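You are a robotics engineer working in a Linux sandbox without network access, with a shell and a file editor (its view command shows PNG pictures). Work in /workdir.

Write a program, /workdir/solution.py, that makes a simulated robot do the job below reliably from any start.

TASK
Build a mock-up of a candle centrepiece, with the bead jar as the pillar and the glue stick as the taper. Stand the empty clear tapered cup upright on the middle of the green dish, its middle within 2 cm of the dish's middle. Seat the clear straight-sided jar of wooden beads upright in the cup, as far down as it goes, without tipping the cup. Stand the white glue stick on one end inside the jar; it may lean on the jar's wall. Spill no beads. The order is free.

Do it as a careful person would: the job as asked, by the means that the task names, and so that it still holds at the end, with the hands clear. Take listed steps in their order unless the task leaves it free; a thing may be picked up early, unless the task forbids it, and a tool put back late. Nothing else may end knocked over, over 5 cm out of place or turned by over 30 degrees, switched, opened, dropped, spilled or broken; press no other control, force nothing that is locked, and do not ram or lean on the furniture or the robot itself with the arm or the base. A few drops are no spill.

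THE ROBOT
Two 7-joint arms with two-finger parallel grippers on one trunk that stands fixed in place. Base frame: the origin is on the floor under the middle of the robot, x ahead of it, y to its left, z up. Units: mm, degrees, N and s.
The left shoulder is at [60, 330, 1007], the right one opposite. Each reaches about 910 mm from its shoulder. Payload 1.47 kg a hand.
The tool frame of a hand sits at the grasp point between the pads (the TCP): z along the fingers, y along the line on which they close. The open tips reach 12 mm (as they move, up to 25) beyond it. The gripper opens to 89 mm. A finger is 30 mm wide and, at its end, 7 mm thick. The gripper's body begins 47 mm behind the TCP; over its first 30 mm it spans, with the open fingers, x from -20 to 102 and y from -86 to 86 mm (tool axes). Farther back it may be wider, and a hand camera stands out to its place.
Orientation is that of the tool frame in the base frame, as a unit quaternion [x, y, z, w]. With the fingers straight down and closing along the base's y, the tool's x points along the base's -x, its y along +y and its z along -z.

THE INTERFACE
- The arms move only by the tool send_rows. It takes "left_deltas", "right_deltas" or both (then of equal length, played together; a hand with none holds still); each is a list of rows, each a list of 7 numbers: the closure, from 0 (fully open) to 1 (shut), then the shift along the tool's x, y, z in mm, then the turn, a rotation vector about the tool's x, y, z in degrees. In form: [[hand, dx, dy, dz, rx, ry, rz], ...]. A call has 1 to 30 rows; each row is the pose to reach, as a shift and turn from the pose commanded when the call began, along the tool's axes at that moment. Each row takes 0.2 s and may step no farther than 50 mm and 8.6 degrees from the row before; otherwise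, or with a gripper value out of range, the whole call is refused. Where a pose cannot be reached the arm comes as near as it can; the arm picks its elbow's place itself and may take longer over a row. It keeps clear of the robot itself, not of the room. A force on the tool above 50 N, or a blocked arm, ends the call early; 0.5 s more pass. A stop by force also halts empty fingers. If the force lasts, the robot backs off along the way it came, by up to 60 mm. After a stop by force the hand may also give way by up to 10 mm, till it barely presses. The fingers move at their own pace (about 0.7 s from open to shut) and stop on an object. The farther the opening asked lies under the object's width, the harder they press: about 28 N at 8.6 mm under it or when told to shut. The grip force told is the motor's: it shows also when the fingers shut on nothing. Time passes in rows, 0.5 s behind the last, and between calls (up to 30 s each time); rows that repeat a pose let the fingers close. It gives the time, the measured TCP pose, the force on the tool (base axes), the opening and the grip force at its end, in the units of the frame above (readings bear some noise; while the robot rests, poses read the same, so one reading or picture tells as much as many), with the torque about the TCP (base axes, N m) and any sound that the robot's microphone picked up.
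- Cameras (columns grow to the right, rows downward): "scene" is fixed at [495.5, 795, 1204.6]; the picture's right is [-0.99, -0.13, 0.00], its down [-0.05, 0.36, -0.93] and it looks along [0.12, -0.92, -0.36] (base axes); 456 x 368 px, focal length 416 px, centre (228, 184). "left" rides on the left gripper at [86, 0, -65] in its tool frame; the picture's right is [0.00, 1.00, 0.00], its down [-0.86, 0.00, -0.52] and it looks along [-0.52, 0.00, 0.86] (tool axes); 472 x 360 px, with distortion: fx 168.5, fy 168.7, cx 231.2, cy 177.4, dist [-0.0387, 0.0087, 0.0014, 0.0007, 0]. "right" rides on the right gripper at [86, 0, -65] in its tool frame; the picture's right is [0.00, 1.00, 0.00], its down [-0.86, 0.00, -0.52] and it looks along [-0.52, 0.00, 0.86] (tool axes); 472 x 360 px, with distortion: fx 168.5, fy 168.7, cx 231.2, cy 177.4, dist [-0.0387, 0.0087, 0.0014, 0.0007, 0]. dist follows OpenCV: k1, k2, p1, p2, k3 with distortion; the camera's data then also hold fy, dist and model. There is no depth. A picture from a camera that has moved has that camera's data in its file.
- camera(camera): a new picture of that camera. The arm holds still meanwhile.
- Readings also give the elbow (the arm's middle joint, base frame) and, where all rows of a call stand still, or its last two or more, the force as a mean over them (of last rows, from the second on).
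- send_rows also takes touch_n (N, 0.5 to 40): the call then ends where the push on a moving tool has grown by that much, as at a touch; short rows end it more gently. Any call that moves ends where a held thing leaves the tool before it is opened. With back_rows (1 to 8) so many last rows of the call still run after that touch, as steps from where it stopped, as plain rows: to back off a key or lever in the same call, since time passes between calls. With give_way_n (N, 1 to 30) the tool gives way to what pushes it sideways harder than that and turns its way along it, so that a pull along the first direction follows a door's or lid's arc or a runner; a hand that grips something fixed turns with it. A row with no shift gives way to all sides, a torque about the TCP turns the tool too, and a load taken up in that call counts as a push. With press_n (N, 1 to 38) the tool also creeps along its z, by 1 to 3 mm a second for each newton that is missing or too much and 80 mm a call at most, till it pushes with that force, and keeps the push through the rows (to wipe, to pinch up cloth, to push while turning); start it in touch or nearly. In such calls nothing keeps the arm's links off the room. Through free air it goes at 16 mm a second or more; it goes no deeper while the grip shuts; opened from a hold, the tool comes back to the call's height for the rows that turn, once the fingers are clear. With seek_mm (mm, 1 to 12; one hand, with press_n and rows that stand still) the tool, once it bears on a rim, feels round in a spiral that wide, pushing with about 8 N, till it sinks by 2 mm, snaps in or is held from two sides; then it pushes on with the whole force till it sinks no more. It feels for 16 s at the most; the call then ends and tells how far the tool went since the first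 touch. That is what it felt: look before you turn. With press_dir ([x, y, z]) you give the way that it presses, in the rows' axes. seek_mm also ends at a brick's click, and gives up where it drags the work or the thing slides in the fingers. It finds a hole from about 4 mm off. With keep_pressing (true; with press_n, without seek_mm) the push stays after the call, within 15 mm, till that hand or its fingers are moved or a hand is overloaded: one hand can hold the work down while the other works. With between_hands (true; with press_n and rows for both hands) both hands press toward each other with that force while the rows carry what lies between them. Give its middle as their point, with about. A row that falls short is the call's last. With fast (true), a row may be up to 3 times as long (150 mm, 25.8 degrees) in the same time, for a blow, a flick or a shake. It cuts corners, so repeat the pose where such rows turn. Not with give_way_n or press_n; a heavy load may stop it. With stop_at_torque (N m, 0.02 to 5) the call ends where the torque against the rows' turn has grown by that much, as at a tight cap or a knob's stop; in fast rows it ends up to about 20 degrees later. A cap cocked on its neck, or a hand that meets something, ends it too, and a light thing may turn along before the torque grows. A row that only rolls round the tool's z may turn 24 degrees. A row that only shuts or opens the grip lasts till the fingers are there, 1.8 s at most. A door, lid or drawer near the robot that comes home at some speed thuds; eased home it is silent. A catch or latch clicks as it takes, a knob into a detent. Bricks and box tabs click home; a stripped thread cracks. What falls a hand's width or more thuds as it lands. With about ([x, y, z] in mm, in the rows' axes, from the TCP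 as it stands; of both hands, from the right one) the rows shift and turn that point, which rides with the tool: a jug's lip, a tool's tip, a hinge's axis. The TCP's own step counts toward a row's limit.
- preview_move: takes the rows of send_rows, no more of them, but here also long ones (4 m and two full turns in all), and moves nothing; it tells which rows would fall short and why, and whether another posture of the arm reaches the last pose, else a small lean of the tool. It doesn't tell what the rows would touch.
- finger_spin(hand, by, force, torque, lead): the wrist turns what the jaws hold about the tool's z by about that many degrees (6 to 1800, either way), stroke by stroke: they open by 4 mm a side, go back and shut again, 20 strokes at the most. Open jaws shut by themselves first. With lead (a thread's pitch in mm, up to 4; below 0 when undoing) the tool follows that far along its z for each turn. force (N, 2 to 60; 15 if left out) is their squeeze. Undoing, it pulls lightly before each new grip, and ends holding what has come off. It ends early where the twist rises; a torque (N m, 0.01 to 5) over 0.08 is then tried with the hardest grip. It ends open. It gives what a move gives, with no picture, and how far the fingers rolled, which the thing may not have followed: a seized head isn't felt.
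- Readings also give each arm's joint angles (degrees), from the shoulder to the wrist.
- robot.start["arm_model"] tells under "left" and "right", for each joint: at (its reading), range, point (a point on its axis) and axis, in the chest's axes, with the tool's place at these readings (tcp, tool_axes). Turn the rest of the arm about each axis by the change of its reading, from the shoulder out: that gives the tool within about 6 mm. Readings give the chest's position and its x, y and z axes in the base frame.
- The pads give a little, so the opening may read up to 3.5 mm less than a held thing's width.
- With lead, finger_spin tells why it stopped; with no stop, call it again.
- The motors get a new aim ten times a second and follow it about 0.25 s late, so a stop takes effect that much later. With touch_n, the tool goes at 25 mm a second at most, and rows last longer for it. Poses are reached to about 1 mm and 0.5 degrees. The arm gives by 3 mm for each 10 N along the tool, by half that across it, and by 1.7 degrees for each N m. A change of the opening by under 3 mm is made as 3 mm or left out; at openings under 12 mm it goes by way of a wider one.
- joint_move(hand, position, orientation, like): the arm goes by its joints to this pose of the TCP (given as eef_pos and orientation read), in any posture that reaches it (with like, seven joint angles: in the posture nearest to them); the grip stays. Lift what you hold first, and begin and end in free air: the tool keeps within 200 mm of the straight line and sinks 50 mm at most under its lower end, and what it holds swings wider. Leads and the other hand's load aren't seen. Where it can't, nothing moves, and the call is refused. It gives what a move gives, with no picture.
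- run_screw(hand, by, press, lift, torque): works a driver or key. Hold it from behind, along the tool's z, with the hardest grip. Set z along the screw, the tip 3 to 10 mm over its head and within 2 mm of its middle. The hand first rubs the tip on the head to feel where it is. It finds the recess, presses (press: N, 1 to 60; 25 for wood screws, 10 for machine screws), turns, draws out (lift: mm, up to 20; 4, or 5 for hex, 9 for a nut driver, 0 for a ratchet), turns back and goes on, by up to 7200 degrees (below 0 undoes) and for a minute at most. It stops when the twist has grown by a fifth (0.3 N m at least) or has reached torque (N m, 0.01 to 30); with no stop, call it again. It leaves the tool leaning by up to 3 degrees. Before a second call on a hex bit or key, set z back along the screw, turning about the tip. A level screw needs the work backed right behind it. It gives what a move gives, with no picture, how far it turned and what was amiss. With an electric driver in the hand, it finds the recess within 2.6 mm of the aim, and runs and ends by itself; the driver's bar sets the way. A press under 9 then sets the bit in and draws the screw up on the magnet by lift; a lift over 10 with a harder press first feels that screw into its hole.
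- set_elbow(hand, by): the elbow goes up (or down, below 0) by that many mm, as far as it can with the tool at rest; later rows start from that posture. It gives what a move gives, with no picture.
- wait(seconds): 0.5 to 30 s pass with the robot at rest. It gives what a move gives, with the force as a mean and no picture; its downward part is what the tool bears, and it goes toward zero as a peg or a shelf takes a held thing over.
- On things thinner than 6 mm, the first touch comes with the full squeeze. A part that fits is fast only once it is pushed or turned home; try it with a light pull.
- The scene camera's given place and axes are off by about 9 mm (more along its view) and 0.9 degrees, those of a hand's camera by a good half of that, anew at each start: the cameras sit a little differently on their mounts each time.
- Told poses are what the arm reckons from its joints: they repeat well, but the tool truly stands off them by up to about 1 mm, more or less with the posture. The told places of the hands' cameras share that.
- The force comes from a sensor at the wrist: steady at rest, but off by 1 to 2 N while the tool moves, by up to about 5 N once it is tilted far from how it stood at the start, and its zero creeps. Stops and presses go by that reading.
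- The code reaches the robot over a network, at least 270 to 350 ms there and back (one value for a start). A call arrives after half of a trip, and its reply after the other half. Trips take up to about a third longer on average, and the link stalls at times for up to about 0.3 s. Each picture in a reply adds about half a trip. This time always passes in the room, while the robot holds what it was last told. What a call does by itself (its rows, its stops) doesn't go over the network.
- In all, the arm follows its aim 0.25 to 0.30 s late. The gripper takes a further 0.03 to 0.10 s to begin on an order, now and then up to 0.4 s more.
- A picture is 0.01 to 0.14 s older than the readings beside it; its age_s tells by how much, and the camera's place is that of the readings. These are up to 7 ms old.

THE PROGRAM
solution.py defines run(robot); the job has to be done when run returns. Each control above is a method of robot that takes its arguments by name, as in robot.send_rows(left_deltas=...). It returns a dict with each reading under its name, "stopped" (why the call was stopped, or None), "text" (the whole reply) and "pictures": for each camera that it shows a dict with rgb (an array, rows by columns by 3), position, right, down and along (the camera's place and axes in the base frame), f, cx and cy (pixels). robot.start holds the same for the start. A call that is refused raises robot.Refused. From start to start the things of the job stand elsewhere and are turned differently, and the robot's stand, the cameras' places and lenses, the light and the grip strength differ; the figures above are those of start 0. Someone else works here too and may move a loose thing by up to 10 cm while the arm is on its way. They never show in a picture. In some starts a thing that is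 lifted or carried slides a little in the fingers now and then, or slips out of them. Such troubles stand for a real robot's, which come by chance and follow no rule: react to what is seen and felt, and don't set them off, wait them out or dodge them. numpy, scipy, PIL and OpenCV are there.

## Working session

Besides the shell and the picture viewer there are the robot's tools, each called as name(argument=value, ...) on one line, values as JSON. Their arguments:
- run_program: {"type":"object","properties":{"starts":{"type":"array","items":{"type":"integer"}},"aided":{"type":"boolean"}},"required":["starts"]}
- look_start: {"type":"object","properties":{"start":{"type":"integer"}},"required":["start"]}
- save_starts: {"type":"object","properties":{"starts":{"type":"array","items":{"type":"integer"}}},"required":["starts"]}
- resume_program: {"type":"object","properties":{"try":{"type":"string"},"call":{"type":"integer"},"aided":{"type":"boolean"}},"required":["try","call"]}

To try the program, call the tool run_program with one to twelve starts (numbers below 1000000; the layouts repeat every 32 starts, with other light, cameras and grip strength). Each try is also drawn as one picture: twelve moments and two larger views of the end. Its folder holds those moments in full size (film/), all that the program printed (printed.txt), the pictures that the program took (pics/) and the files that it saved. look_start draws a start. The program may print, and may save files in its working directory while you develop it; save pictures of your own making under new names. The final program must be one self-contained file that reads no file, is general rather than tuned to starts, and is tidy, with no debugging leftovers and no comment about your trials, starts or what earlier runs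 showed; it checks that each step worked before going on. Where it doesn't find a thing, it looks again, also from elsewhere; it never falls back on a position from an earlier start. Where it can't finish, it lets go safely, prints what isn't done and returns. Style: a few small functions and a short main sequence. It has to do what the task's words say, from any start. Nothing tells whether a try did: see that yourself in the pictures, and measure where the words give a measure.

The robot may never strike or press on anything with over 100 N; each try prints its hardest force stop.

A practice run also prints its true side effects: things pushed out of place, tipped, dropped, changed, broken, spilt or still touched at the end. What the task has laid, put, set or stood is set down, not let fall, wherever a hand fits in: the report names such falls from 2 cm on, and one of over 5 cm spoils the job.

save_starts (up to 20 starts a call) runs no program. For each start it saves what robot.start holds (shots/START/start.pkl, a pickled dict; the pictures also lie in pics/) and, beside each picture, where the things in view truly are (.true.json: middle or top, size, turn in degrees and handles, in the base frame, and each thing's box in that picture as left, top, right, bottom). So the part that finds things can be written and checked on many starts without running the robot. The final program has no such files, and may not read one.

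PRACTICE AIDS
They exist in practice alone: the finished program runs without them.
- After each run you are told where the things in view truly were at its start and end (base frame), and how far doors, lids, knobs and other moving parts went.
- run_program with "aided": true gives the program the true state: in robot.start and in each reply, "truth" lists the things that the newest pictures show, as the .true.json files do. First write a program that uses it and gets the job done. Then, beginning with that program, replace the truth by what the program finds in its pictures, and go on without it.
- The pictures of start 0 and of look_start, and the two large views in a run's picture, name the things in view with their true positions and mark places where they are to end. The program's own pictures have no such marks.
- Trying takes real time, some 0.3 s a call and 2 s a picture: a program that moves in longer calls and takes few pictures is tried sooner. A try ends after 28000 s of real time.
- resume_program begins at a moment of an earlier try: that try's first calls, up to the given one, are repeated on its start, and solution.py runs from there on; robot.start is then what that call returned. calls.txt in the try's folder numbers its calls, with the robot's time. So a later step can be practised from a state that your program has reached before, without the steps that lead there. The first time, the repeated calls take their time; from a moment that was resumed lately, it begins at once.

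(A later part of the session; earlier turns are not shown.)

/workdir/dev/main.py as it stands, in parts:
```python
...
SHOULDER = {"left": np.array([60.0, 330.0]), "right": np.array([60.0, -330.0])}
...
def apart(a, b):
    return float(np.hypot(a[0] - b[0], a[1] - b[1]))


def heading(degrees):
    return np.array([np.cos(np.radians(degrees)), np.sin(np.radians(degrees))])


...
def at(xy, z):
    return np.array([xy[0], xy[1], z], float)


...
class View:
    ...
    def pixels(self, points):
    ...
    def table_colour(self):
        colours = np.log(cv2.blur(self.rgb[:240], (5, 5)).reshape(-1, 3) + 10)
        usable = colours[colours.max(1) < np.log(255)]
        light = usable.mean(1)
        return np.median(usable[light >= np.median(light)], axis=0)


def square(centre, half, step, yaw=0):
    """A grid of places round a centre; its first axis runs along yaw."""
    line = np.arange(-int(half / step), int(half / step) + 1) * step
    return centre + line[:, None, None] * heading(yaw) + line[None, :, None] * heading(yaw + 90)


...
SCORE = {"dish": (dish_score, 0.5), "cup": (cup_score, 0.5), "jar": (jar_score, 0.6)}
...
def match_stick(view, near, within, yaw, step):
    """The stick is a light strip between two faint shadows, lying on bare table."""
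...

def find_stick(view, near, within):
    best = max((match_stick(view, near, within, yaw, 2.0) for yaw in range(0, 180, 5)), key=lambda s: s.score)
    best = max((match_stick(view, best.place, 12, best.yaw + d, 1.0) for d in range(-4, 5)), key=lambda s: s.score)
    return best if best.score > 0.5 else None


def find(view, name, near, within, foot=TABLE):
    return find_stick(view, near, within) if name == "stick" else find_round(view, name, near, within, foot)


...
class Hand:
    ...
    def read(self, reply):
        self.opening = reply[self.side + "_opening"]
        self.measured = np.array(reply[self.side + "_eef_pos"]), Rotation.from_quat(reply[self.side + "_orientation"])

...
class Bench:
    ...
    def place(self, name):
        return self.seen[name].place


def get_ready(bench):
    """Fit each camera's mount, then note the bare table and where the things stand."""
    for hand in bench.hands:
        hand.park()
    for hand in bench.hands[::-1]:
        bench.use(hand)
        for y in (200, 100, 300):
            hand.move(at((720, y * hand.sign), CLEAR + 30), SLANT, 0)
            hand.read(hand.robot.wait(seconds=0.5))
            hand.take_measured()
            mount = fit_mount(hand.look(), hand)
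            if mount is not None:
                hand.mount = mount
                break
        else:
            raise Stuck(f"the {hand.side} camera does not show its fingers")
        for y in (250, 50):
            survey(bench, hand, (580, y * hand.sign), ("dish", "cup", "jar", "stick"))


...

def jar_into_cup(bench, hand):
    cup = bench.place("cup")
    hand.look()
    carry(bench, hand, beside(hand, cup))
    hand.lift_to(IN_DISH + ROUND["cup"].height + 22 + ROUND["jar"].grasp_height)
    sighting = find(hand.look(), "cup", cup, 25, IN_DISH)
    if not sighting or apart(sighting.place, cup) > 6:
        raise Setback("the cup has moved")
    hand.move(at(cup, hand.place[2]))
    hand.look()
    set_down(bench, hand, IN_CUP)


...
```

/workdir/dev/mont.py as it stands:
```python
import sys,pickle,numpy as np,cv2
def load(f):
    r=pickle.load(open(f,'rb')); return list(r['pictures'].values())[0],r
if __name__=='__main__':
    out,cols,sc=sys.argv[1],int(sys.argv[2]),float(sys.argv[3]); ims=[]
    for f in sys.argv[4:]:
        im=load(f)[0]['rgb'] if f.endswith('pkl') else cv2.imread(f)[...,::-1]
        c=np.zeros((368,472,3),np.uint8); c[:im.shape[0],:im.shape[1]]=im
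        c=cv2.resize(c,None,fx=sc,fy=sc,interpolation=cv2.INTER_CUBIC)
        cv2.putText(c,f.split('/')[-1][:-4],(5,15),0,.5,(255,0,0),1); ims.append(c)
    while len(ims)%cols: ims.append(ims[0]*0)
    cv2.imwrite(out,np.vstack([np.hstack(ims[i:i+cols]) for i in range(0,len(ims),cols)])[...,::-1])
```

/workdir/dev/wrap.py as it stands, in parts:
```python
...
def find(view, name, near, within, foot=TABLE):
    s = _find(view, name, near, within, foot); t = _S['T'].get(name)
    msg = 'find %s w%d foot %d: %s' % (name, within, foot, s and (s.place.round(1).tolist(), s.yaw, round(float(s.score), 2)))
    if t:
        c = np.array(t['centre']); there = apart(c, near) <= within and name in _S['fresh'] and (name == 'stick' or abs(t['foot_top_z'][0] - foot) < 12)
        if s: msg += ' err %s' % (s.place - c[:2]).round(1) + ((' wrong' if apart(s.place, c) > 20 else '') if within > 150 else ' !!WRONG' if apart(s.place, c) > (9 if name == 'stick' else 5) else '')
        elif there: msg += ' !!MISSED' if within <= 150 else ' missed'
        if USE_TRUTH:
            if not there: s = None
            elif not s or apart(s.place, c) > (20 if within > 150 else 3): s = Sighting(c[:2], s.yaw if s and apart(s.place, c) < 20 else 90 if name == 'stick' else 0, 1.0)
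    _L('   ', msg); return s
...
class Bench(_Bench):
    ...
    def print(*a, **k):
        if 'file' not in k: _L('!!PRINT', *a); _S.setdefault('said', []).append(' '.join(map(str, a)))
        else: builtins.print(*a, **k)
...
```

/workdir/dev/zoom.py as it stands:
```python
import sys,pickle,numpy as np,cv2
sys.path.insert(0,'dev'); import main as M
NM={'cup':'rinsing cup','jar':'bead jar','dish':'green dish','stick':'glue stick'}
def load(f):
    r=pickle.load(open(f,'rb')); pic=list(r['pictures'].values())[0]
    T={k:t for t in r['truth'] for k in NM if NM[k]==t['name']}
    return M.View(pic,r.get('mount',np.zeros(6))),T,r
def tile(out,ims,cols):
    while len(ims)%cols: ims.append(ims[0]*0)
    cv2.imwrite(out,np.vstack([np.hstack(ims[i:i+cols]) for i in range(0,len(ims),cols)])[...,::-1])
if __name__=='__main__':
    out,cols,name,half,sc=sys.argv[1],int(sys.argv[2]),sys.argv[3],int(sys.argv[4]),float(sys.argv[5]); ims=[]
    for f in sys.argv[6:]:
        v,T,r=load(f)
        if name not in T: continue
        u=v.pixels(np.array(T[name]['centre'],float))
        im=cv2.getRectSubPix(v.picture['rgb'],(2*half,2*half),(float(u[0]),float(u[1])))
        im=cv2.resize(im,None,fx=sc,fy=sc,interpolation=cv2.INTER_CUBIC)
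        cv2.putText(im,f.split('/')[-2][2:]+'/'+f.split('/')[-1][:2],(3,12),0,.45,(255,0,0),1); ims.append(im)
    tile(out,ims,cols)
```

View /tmp/a.png

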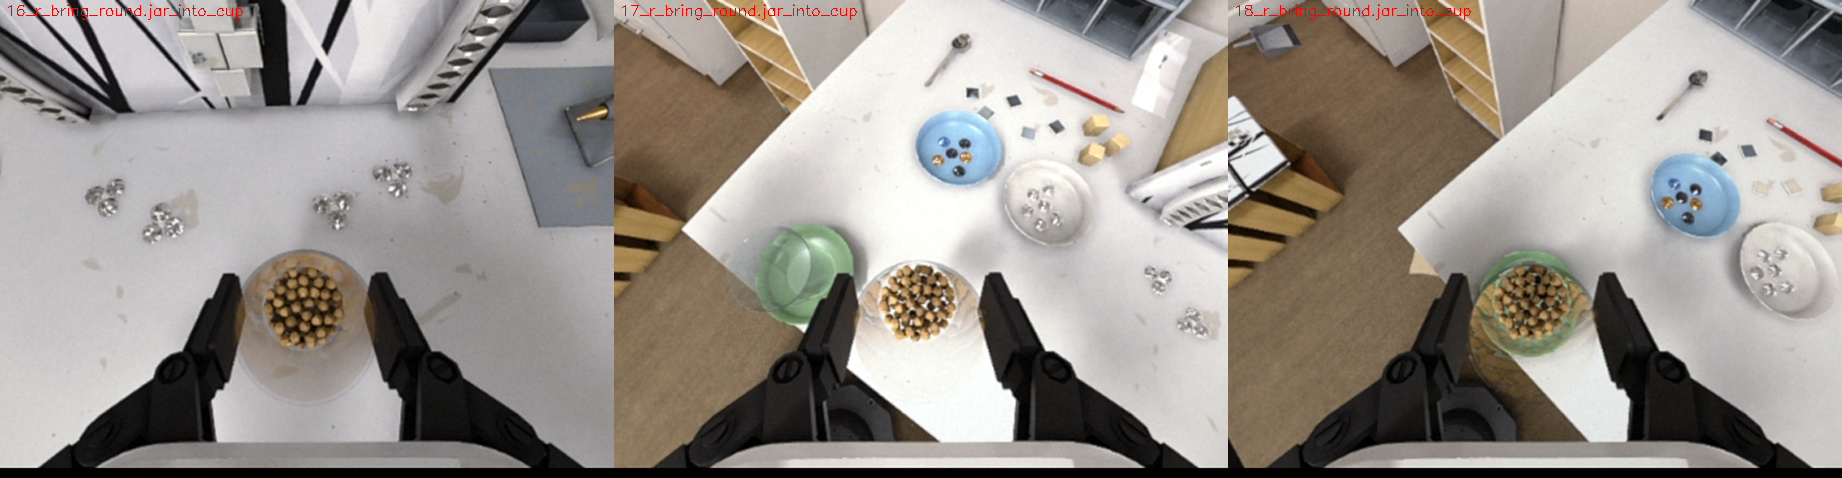

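```bash
cd /workdir
python3 dev/zoom.py /tmp/a.png 6 jar 55 2.4 $(for s in 0 3 5 6 7 8; do ls runs/008_start$s/*_inspect.pkl | head -1; done) $(for s in 0 3 5 6 7 8; do ls runs/008_start$s/*_inspect.pkl | tail -1; done) $(for s in 0 3 5 6 7 8; do ls runs/008_start$s/*_inspect.locate.pkl | tail -1; done); python3 dev/mont.py /tmp/b.png 4 0.9 $(for s in 3 5 29 7; do ls runs/008_start$s/*pick_stick.pkl | head -1; done); python3 -c "
import cv2,numpy as np
a,b=cv2.imread('/tmp/a.png'),cv2.imread('/tmp/b.png'); b=cv2.resize(b,(a.shape[1],b.shape[0]*a.shape[1]//b.shape[1])); cv2.imwrite('/tmp/a.png',np.vstack([a,b]))"
```

```text
(no output)
```

View /tmp/a.png

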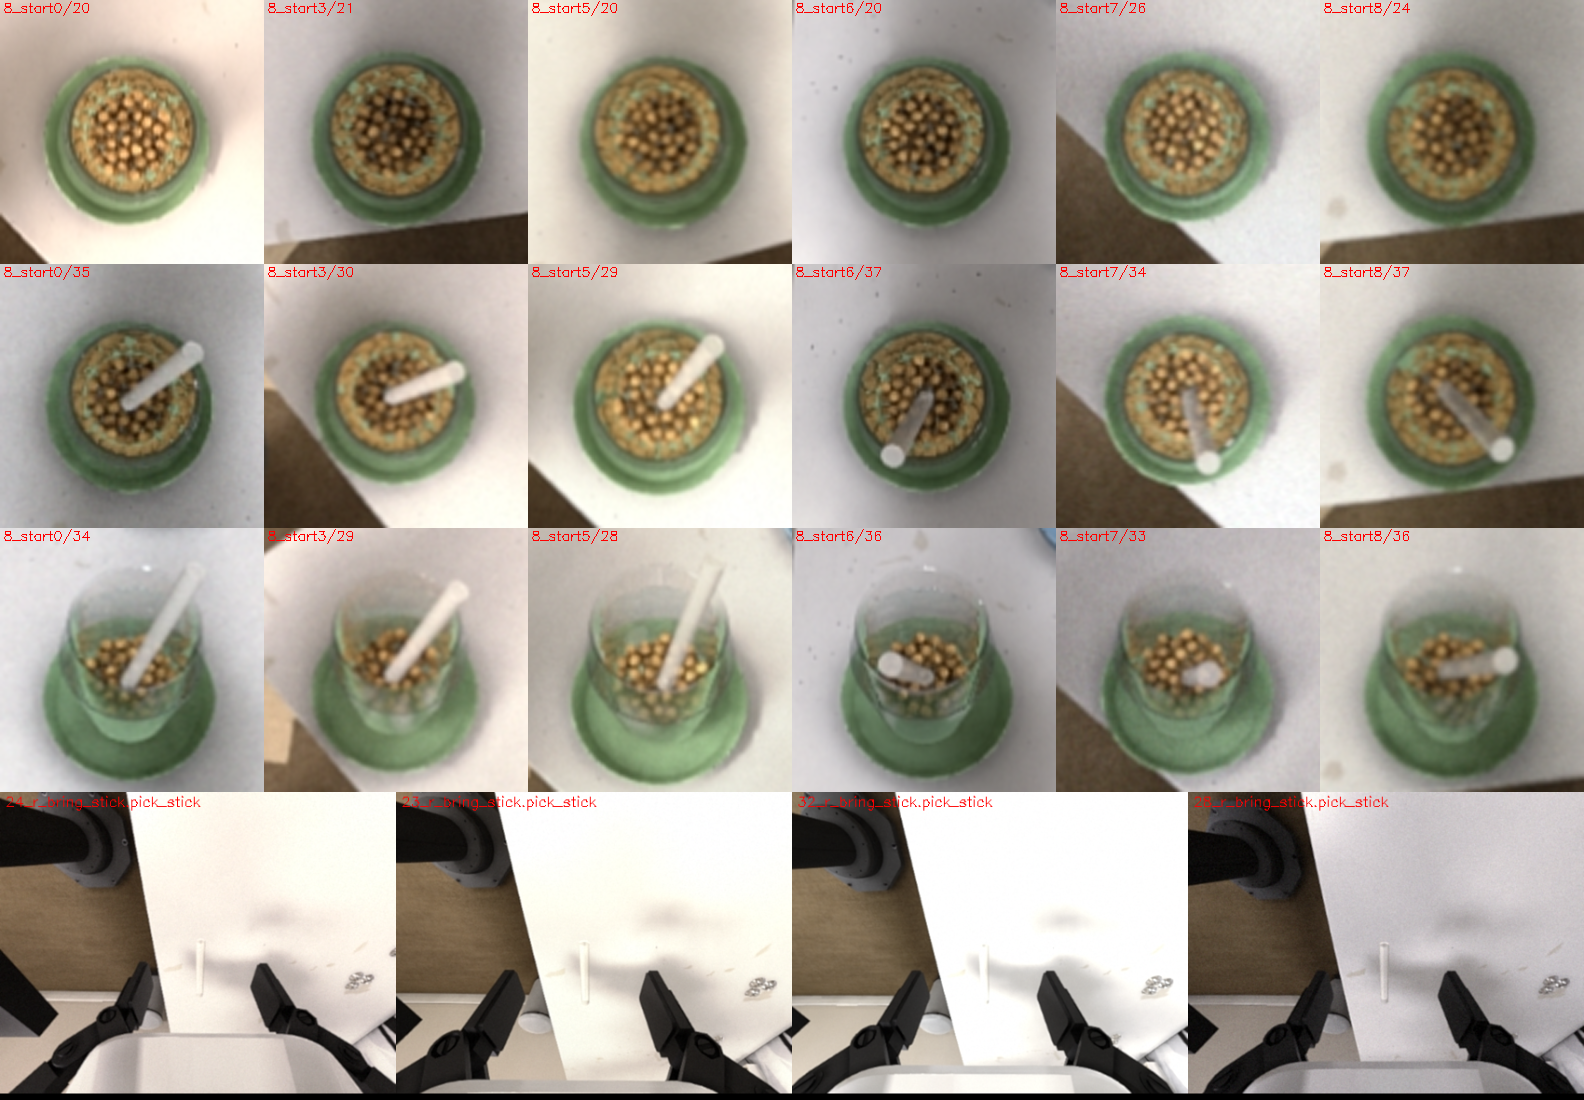

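```bash
cd /workdir && cat > dev/evf.py <<'E'
"""evf.py name glob... : score at truth / best false score per picture kind"""
import sys,glob,re,collections,numpy as np
sys.path.insert(0,'dev'); import main as M; from zoom import load
from multiprocessing import Pool
name=sys.argv[1]
def one(f):
    v,T,r=load(f); kind=re.sub(r'^\d+_._','',f.split('/')[-1][:-4]); held=r['holding']
    th='jar' if name=='nest' else name
    if kind=='get_ready' or held==th or 'stick' in kind and name!='stick' and name!='dish': return
    tcp=r['arm'][0]; out=[]
    def run(c,within,foot,present,tag):
        if name=='stick':
            s=M.best_stick(v,c+(20,-15),within); e=s.place-c
            return (tag,f,s.score if present and np.hypot(*e)<12 else np.nan,e,s.score if not present or np.hypot(*e)>=12 else 0)
        step=1. if within<=150 else 2.
        g=M.square(c,within+70,step); sc=M.SCORE[name][0](v,g,step,foot); d=np.linalg.norm(g-c,axis=2)
        tol=6 if step==1 else 16
        i=np.unravel_index(np.where(d<=tol,sc,-9).argmax(),sc.shape)
        far=(d<=within)&(d>(14 if name=='cup' and step==1 else 45)) if present else d<=within
        e=g[i]-c; o=M.heading(np.degrees(np.arctan2(*(r['arm'][0][:2]-M.SHOULDER['left' if '_l_' in f else 'right'])[::-1])))
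        return (tag,f,sc[i] if present else np.nan,np.array([e@o,np.cross(np.r_[o,0],np.r_[e,0])[2]]),np.where(far,sc,-9).max())
    t=T.get(th); c=t and np.array(t['centre'][:2]); foot=t and t['foot_top_z'][0]
    dish=T.get('dish') and np.array(T['dish']['centre'][:2])
    d=t and M.apart(c,tcp)
    if 'survey' in kind:
        if t and name!='nest' and M.apart(c,v.place)<260 and foot<763 and v.pixels(M.at(c,800))[1]<230: out.append(run(c,250,M.TABLE,True,'survey'))
    elif name=='dish':
        if t and d<170 and not 'pick' in kind: out.append(run(c,130,M.TABLE,True,kind+' d%d'%(round(d/50)*50)+(' jar' if 'jar' in T and M.apart(T['jar']['centre'],c)<30 else '')))
    elif name=='stick':
        if t and kind.endswith('locate') and d<100 and foot<770 and not held: out.append(run(c,130,0,True,kind))
        elif kind.endswith('locate') and (not t or d>230): out.append(run(v.place[:2],130,0,False,'absent'))
    elif 'inspect' in kind or 'jar_into' in kind:
        if dish is None: return
        dd=M.apart(dish,tcp); there=bool(t) and M.apart(c,dish)<25; nested='jar' in T and M.apart(T['jar']['centre'],dish)<25 and not held
        if name=='cup' and 80<dd<170 and not nested: out.append(run(c if there else dish,25,M.IN_DISH,there,kind+(' absent' if not there else '')))
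        if name=='nest' and dd<70 and not held: out.append(run(c if there else dish,25,M.IN_CUP,there,kind+(' absent' if not there else '')))
    elif name!='nest' and not held:
        if t and d<75: out.append(run(c,110,M.TABLE if foot<762 else M.IN_DISH,True,kind+' d%d'%(round(d/45)*45)))
        elif not t or d>110: out.append(run(tcp[:2],20 if 'pick' in kind else 60,M.TABLE,False,'absent '+kind))
    return out
if __name__=='__main__':
    fs=sorted(f for p in sys.argv[2:] for f in glob.glob(p+'/*.pkl')); R=collections.defaultdict(list)
    for o in Pool().map(one,fs):
        for x in o or []: R[x[0]].append(x[1:])
    sh=lambda f:f[6:8]+'s'+f.split('start')[1][:6].split('_')[0]
    for k,x in sorted(R.items()):
        s=np.array([a[1] for a in x]); fa=np.array([a[3] for a in x]); ok=~np.isnan(s); e=np.array([a[2] for a in x])[ok]
        line='%-36s n%3d'%(k[-36:],len(x))
        if ok.any(): line+=' true min %.2f (%s) p10 %.2f med %.2f err %s sd %s max %.1f'%(np.nanmin(s),sh(x[np.nanargmin(s)][0]),np.nanpercentile(s,10),np.nanmedian(s),e.mean(0).round(1),e.std(0).round(1),np.hypot(*e.T).max())
        print(line,'| false max %.2f (%s)'%(fa.max(),sh(x[fa.argmax()][0])), 'BEATEN %d'%(fa>s).sum() if (fa>s).any() else '')
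E
python3 - <<'E'
s=open('/workdir/dev/main.py').read()
a=s.index('def find_stick'); b=s.index('def find(')
s=s[:a]+'''def best_stick(view, near, within):
    best = max((match_stick(view, near, within, yaw, 2.0) for yaw in range(0, 180, 5)), key=lambda s: s.score)
    return max((match_stick(view, best.place, 12, best.yaw + d, 1.0) for d in range(-4, 5)), key=lambda s: s.score)


def find_stick(view, near, within):
    best = best_stick(view, near, within)
    return best if best.score > 0.5 else None


'''+s[b:]
open('/workdir/dev/main.py','w').write(s)
E
nproc; export OMP_NUM_THREADS=1; for n in cup jar dish stick; do echo "-- $n"; python3 dev/evf.py $n 'runs/00[78]_*'; done
```

```text
2
-- cup
absent bring_round.locate            n 14 | false max 0.31 (07s1/18) 
absent bring_round.pick_round        n 25 | false max 0.27 (08s8/19) 
bring_round.jar_into_cup             n 10 true min 0.33 (07s0/21) p10 0.38 med 0.50 err [ 0.1 -1.2] sd [0.8 1.4] max 3.2 | false max 0.50 (08s8/21) BEATEN 1
bring_round.locate d45               n 11 true min 0.76 (08s29/12) p10 0.79 med 0.85 err [-0.2 -0. ] sd [0.8 0.8] max 2.0 | false max 0.40 (07s1/09) 
bring_round.pick_round d0            n  9 true min 0.20 (08s0/10) p10 0.23 med 0.35 err [2.3 2.8] sd [1.5 3.8] max 5.8 | false max 0.61 (08s3/11) BEATEN 9
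bring_round.pick_round d45           n 11 true min 0.80 (08s6/09) p10 0.80 med 0.86 err [0.1 0.1] sd [0.6 0.9] max 2.0 | false max 0.79 (08s29/13) 
bring_round.pick_round d90           n  1 true min 0.44 (08s3/09) p10 0.44 med 0.44 err [0. 0.] sd [0. 0.] max 0.0 | false max 0.27 (08s3/09) 
inspect.locate                       n 11 true min 0.66 (08s5/12) p10 0.66 med 0.71 err [-0.7  0.6] sd [0.9 0.7] max 2.2 | false max 0.45 (08s8/12) 
inspect.locate absent                n  9 | false max 0.47 (08s0/07) 
survey                               n 28 true min 0.38 (08s3/02) p10 0.47 med 0.57 err [-2.8  0.6] sd [1.4 2.5] max 7.2 | false max 0.53 (08s6/06) BEATEN 3
-- jar
absent bring_round.locate            n 10 | false max 0.46 (07s1/09) 
absent bring_round.pick_round        n 19 | false max 0.35 (08s29/13) 
bring_round.locate d45               n 14 true min 0.94 (08s6/13) p10 0.95 med 1.00 err [-0.8  0.5] sd [0.7 0.7] max 2.2 | false max 0.59 (08s3/14) 
bring_round.pick_round d0            n 11 true min 0.75 (08s6/15) p10 0.80 med 0.89 err [1.  0.5] sd [1.5 0.6] max 5.4 | false max 0.47 (08s6/15) 
bring_round.pick_round d45           n 15 true min 0.64 (08s3/10) p10 0.94 med 0.99 err [-1.8  0.5] sd [1.1 1.3] max 6.0 | false max 0.65 (08s3/15) 
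survey                               n 17 true min 0.69 (08s6/06) p10 0.72 med 0.81 err [ 0.  -0.2] sd [2.1 2.6] max 6.3 | false max 0.77 (08s3/03) BEATEN 1
-- dish
bring_round.cup_onto_dish d0         n 10 true min 0.99 (08s3/12) p10 0.99 med 0.99 err [-0. -0.] sd [0.6 0.4] max 1.4 | false max 0.22 (08s6/11) 
bring_round.inspect d50              n  2 true min 1.00 (07s0/17) p10 1.00 med 1.00 err [0. 0.] sd [0. 0.] max 0.0 | false max 0.18 (07s0/17) 
bring_round.jar_into_cup d0 jar      n 10 true min 0.04 (07s1/22) p10 0.04 med 0.16 err [-1.5  0.7] sd [1.7 1.8] max 5.4 | false max 0.09 (08s4/18) 
bring_round.jar_into_cup d150        n 10 true min 0.57 (07s0/21) p10 0.61 med 0.82 err [0.1 0.4] sd [1.4 1.8] max 4.0 | false max 0.28 (07s0/21) 
bring_round.locate d150              n  2 true min 0.69 (08s7/08) p10 0.70 med 0.72 err [-1.1  0.1] sd [0.3 1.8] max 2.2 | false max 0.18 (08s7/08) 
bring_stick.locate d150 jar          n  1 true min 0.77 (08s0/28) p10 0.77 med 0.77 err [ 1.3 -0.6] sd [0. 0.] max 1.4 | false max 0.16 (08s0/28) 
bring_stick.stand_stick d0 jar       n 20 true min 0.00 (08s6/35) p10 0.02 med 0.04 err [ 0.4 -0.4] sd [2.7 2.3] max 6.0 | false max 0.14 (08s3/26) BEATEN 8
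bring_stick.stand_stick d150 jar     n  8 true min 0.91 (08s7/29) p10 0.91 med 0.94 err [0.3 0.8] sd [1.1 1. ] max 3.2 | false max 0.31 (08s7/29) 
bring_stick.stand_stick d50 jar      n  2 true min 0.06 (07s0/39) p10 0.07 med 0.14 err [ 2.6 -0.6] sd [0.9 5. ] max 5.8 | false max 0.17 (07s1/32) 
inspect d0 jar                       n 10 true min 0.96 (08s0/35) p10 0.96 med 1.00 err [1.2 0.4] sd [1.3 0.7] max 3.6 | false max 0.20 (08s3/30) 
inspect d50                          n  5 true min 0.99 (07s0/15) p10 0.99 med 1.00 err [0.3 0.7] sd [0.5 0.4] max 1.0 | false max 0.22 (07s0/08) 
inspect d50 jar                      n 14 true min 0.61 (07s0/42) p10 0.67 med 0.88 err [-0.3  0.3] sd [0.9 1.2] max 3.2 | false max 0.24 (07s0/29) 
inspect.locate d100                  n 20 true min 0.99 (08s7/18) p10 1.00 med 1.00 err [-0.1  0.5] sd [1.2 0.7] max 2.2 | false max 0.21 (08s5/07) 
inspect.locate d100 jar              n 17 true min 0.72 (08s3/29) p10 0.85 med 0.91 err [0.  0.5] sd [1.  0.7] max 2.2 | false max 0.26 (08s3/29) 
inspect.locate d50                   n  7 true min 0.99 (07s0/14) p10 1.00 med 1.00 err [0.2 0.5] sd [0.5 0.5] max 1.0 | false max 0.20 (07s0/07) 
inspect.locate d50 jar               n  7 true min 0.60 (07s0/41) p10 0.64 med 0.69 err [ 0.  -0.1] sd [1.3 1.6] max 3.6 | false max 0.22 (07s0/33) 
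survey                               n 16 true min 0.78 (08s5/06) p10 0.81 med 1.00 err [0.3 0.1] sd [1.5 0.8] max 2.8 | false max 0.23 (08s5/05) 
-- stick
absent                               n 46 | false max 0.63 (07s1/16) 
bring_round.locate                   n  3 true min 0.75 (08s0/08) p10 0.76 med 0.79 err [-3.  2.] sd [0. 0.] max 3.6 | false max 0.59 (07s0/11) 
bring_stick.locate                   n 24 true min 0.68 (08s5/22) p10 0.85 med 0.92 err [-2.1  1.8] sd [1.2 1.5] max 5.1 | false max 0.00 (07s0/25) 
inspect.locate                       n  1 | false max 0.33 (08s0/23) 
survey                               n 25 true min 0.57 (08s5/06) p10 0.66 med 0.88 err [-2.1  0.4] sd [1.1 2.8] max 5.6 | false max 0.62 (08s29/03) 
```

```bash
cd /workdir && python3 dev/mont.py /tmp/a.png 4 1.0 runs/008_start29/13*.pkl runs/008_start3/09*.pkl runs/008_start0/10*.pkl runs/008_start3/02*.pkl runs/008_start6/06*.pkl runs/008_start8/21*.pkl runs/008_start3/15*.pkl runs/008_start3/03*.pkl runs/007_start1/16*.pkl runs/008_start29/03*.pkl runs/008_start5/22*.pkl runs/008_start6/15*.pkl
```

```text
(no output)
```

View /tmp/a.png

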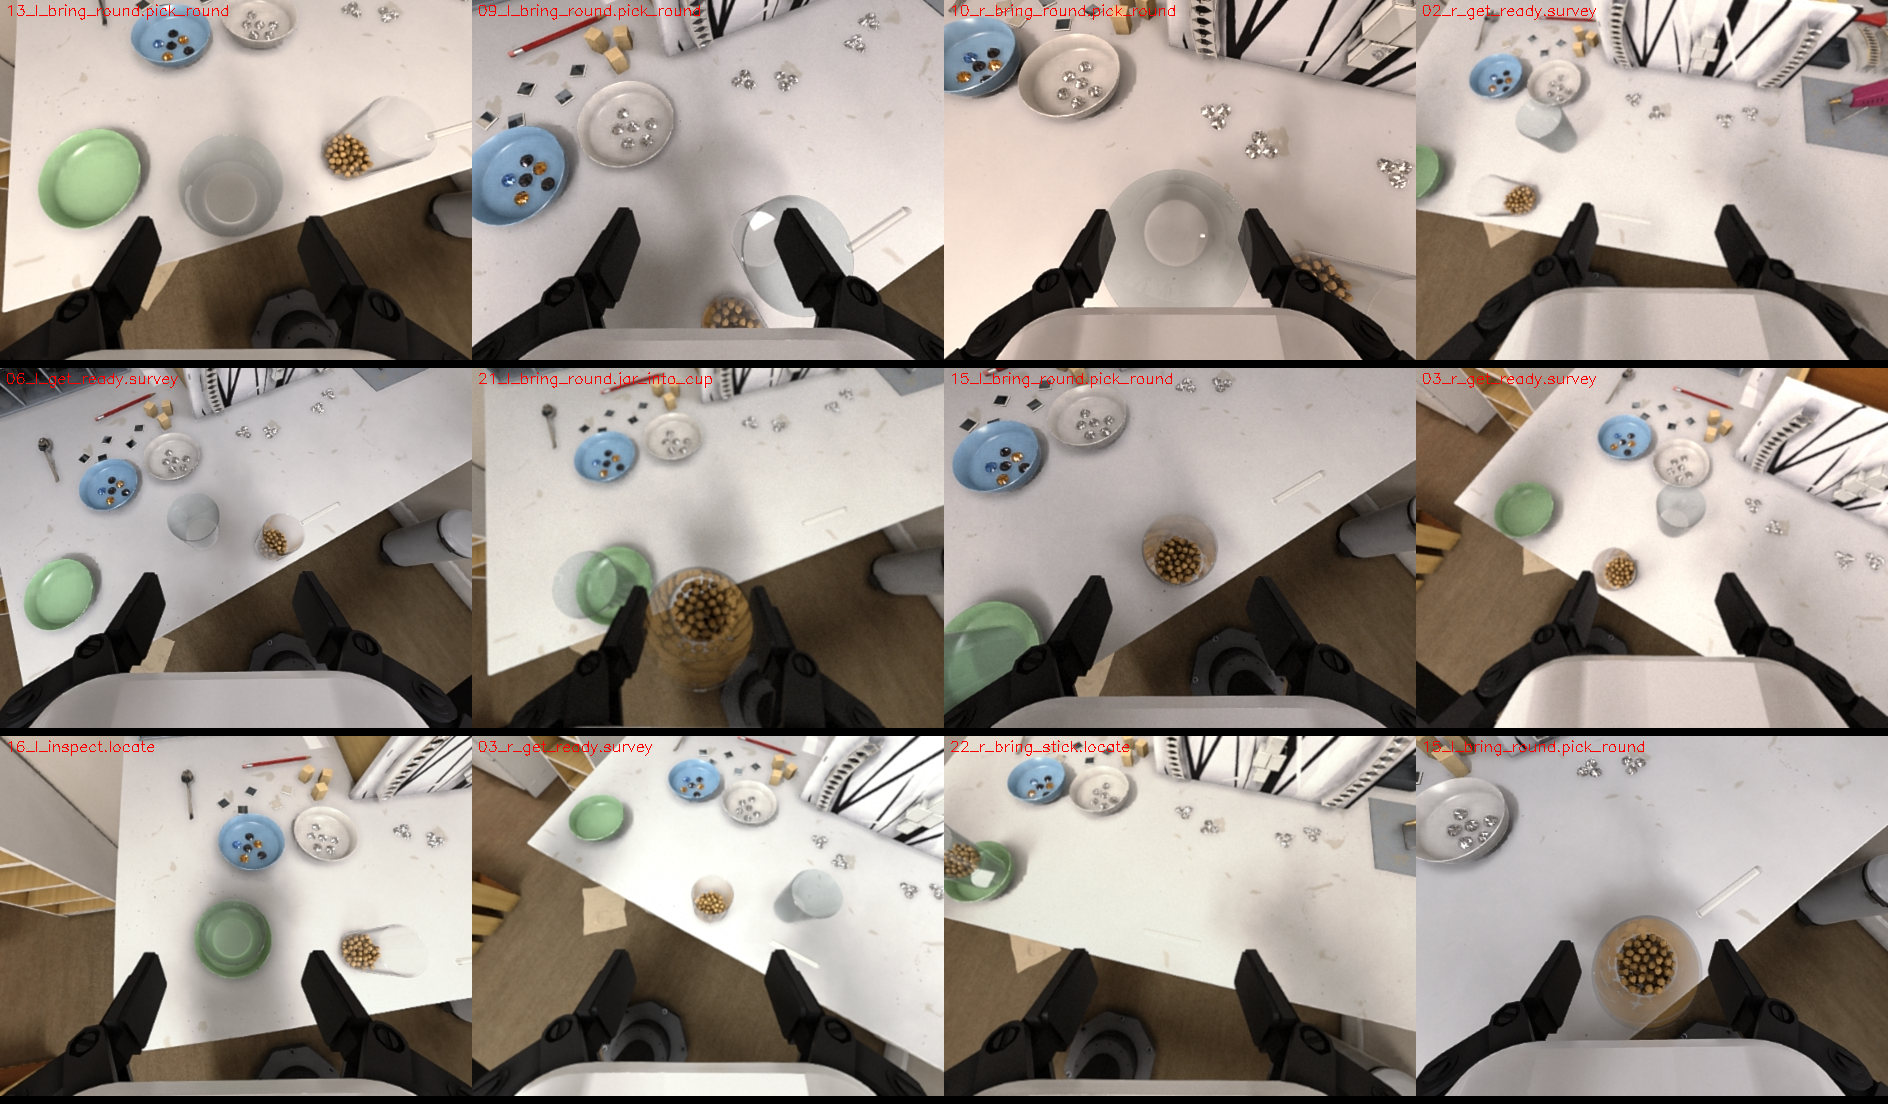

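```bash
cd /workdir && cat > dev/stk.py <<'E'
import sys,glob,numpy as np,cv2
sys.path.insert(0,'dev'); import main as M; from zoom import load,tile
from multiprocessing import Pool
def crop(v,s,f):
    top=v.top(M.square(s.place,70,1.,s.yaw),765.5)[:,45:96]; top=top-np.median(top,axis=(0,1))
    im=cv2.resize(np.clip(128+top*700,0,255).astype(np.uint8),None,fx=2,fy=2)
    cv2.putText(im,'%.2f'%s.score,(2,12),0,.45,(255,0,0),1); cv2.putText(im,f[6:8]+'s'+f.split('start')[1][:6].split('_')[0],(2,275),0,.4,(255,0,0),1); return im
def one(f):
    v,T,r=load(f); t=T.get('stick')
    if r['holding'] or not('locate' in f or 'survey' in f): return []
    s=M.best_stick(v,v.place[:2]+40*M.heading(0),200)
    good=t and M.apart(s.place,t['centre'])<15
    return [(bool(good),s.score,crop(v,s,f))]
if __name__=='__main__':
    fs=sorted(f for p in sys.argv[1:] for f in glob.glob(p+'/*.pkl')); R=sum(Pool().map(one,fs),[])
    g=sorted([r for r in R if r[0]],key=lambda r:r[1]); b=sorted([r for r in R if not r[0]],key=lambda r:-r[1])
    tile('/tmp/a.png',[r[2] for r in g[:14]+g[14::max(1,(len(g)-14)//14)][:14]+b[:14]],14)
E
export OMP_NUM_THREADS=1; time python3 dev/stk.py 'runs/00[78]_*'; python3 - <<'E'
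import sys,glob,numpy as np
sys.path.insert(0,'/workdir/dev'); import main as M; from zoom import load
for d in sorted(glob.glob('/workdir/runs/00[78]_*')):
    o=[]
    for f in sorted(glob.glob(d+'/*.pkl'))[:11]:
        v,T,r=load(f); t=T.get('cup')
        if not t or r['holding'] or t['foot_top_z'][0]>762 or M.apart(t['centre'],v.place)>260 or f.endswith('ready.pkl'): continue
        g=M.square(np.array(t['centre'][:2]),70,2.); top=v.top(g,850)-v.table_colour(); rr=np.linalg.norm(g-t['centre'][:2],axis=2)
        i=np.median(top[rr<36],axis=0); u=np.median(top[(rr>48)&(rr<62)],axis=0)
        o.append('%d,%d,%d/%d'%(1000*(i[1]-i[0]),1000*(i[2]-i[1]),100*(i.mean()-u.mean()),1000*(u[1]-u[0])))
    print(d[-9:],*o)
E
```

```text
07_start0 33,-4,-9/-1 31,-9,-9/0 38,7,-8/0 23,-14,-21/-2
07_start1 26,-2,-8/18 30,6,-15/39 19,8,-16/18 31,2,-12/-2 20,3,-25/13
08_start0 34,-3,-8/-1 29,-10,-9/0 37,7,-8/0 24,-14,-21/-2 23,-11,-20/-2 19,-11,-7/-6
8_start29 44,-6,-7/17 33,8,-14/0 31,-2,-21/-2 30,0,-18/0 18,15,0/-13 29,-5,66/-3
08_start3 40,3,0/0 29,0,-11/0 29,-9,-12/4 16,-17,-7/-3 26,-3,-68/0 21,-7,-22/3 17,-13,-20/-3
08_start4 32,-1,-9/-2 38,2,-12/-1 22,-7,-13/0 35,4,-10/0 21,-13,-19/0 12,-15,-30/-2 15,-16,-12/-9
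08_start5 7,3,-7/-2 8,15,-12/-18 18,-10,-14/-3 13,0,-25/-9 16,-10,-19/-5
08_start6 29,0,-14/-1 30,3,-9/-3 18,-5,-15/0 15,-14,-16/-6 12,-12,-29/-1 10,-17,-28/-8
08_start7 30,1,-13/-2 34,2,-9/-2 23,-7,-16/1 35,2,-10/0 24,-11,-19/-3 29,-4,-8/-3 14,-19,-27/-2 14,-13,-29/-11
08_start8 37,-4,-10/28 39,7,-10/1 17,14,-16/-6 38,8,-7/0 29,-4,-20/3 18,-2,-30/1 24,-4,7/-5
real	1m34.862s
user	2m44.066s
sys	0m21.173s
```

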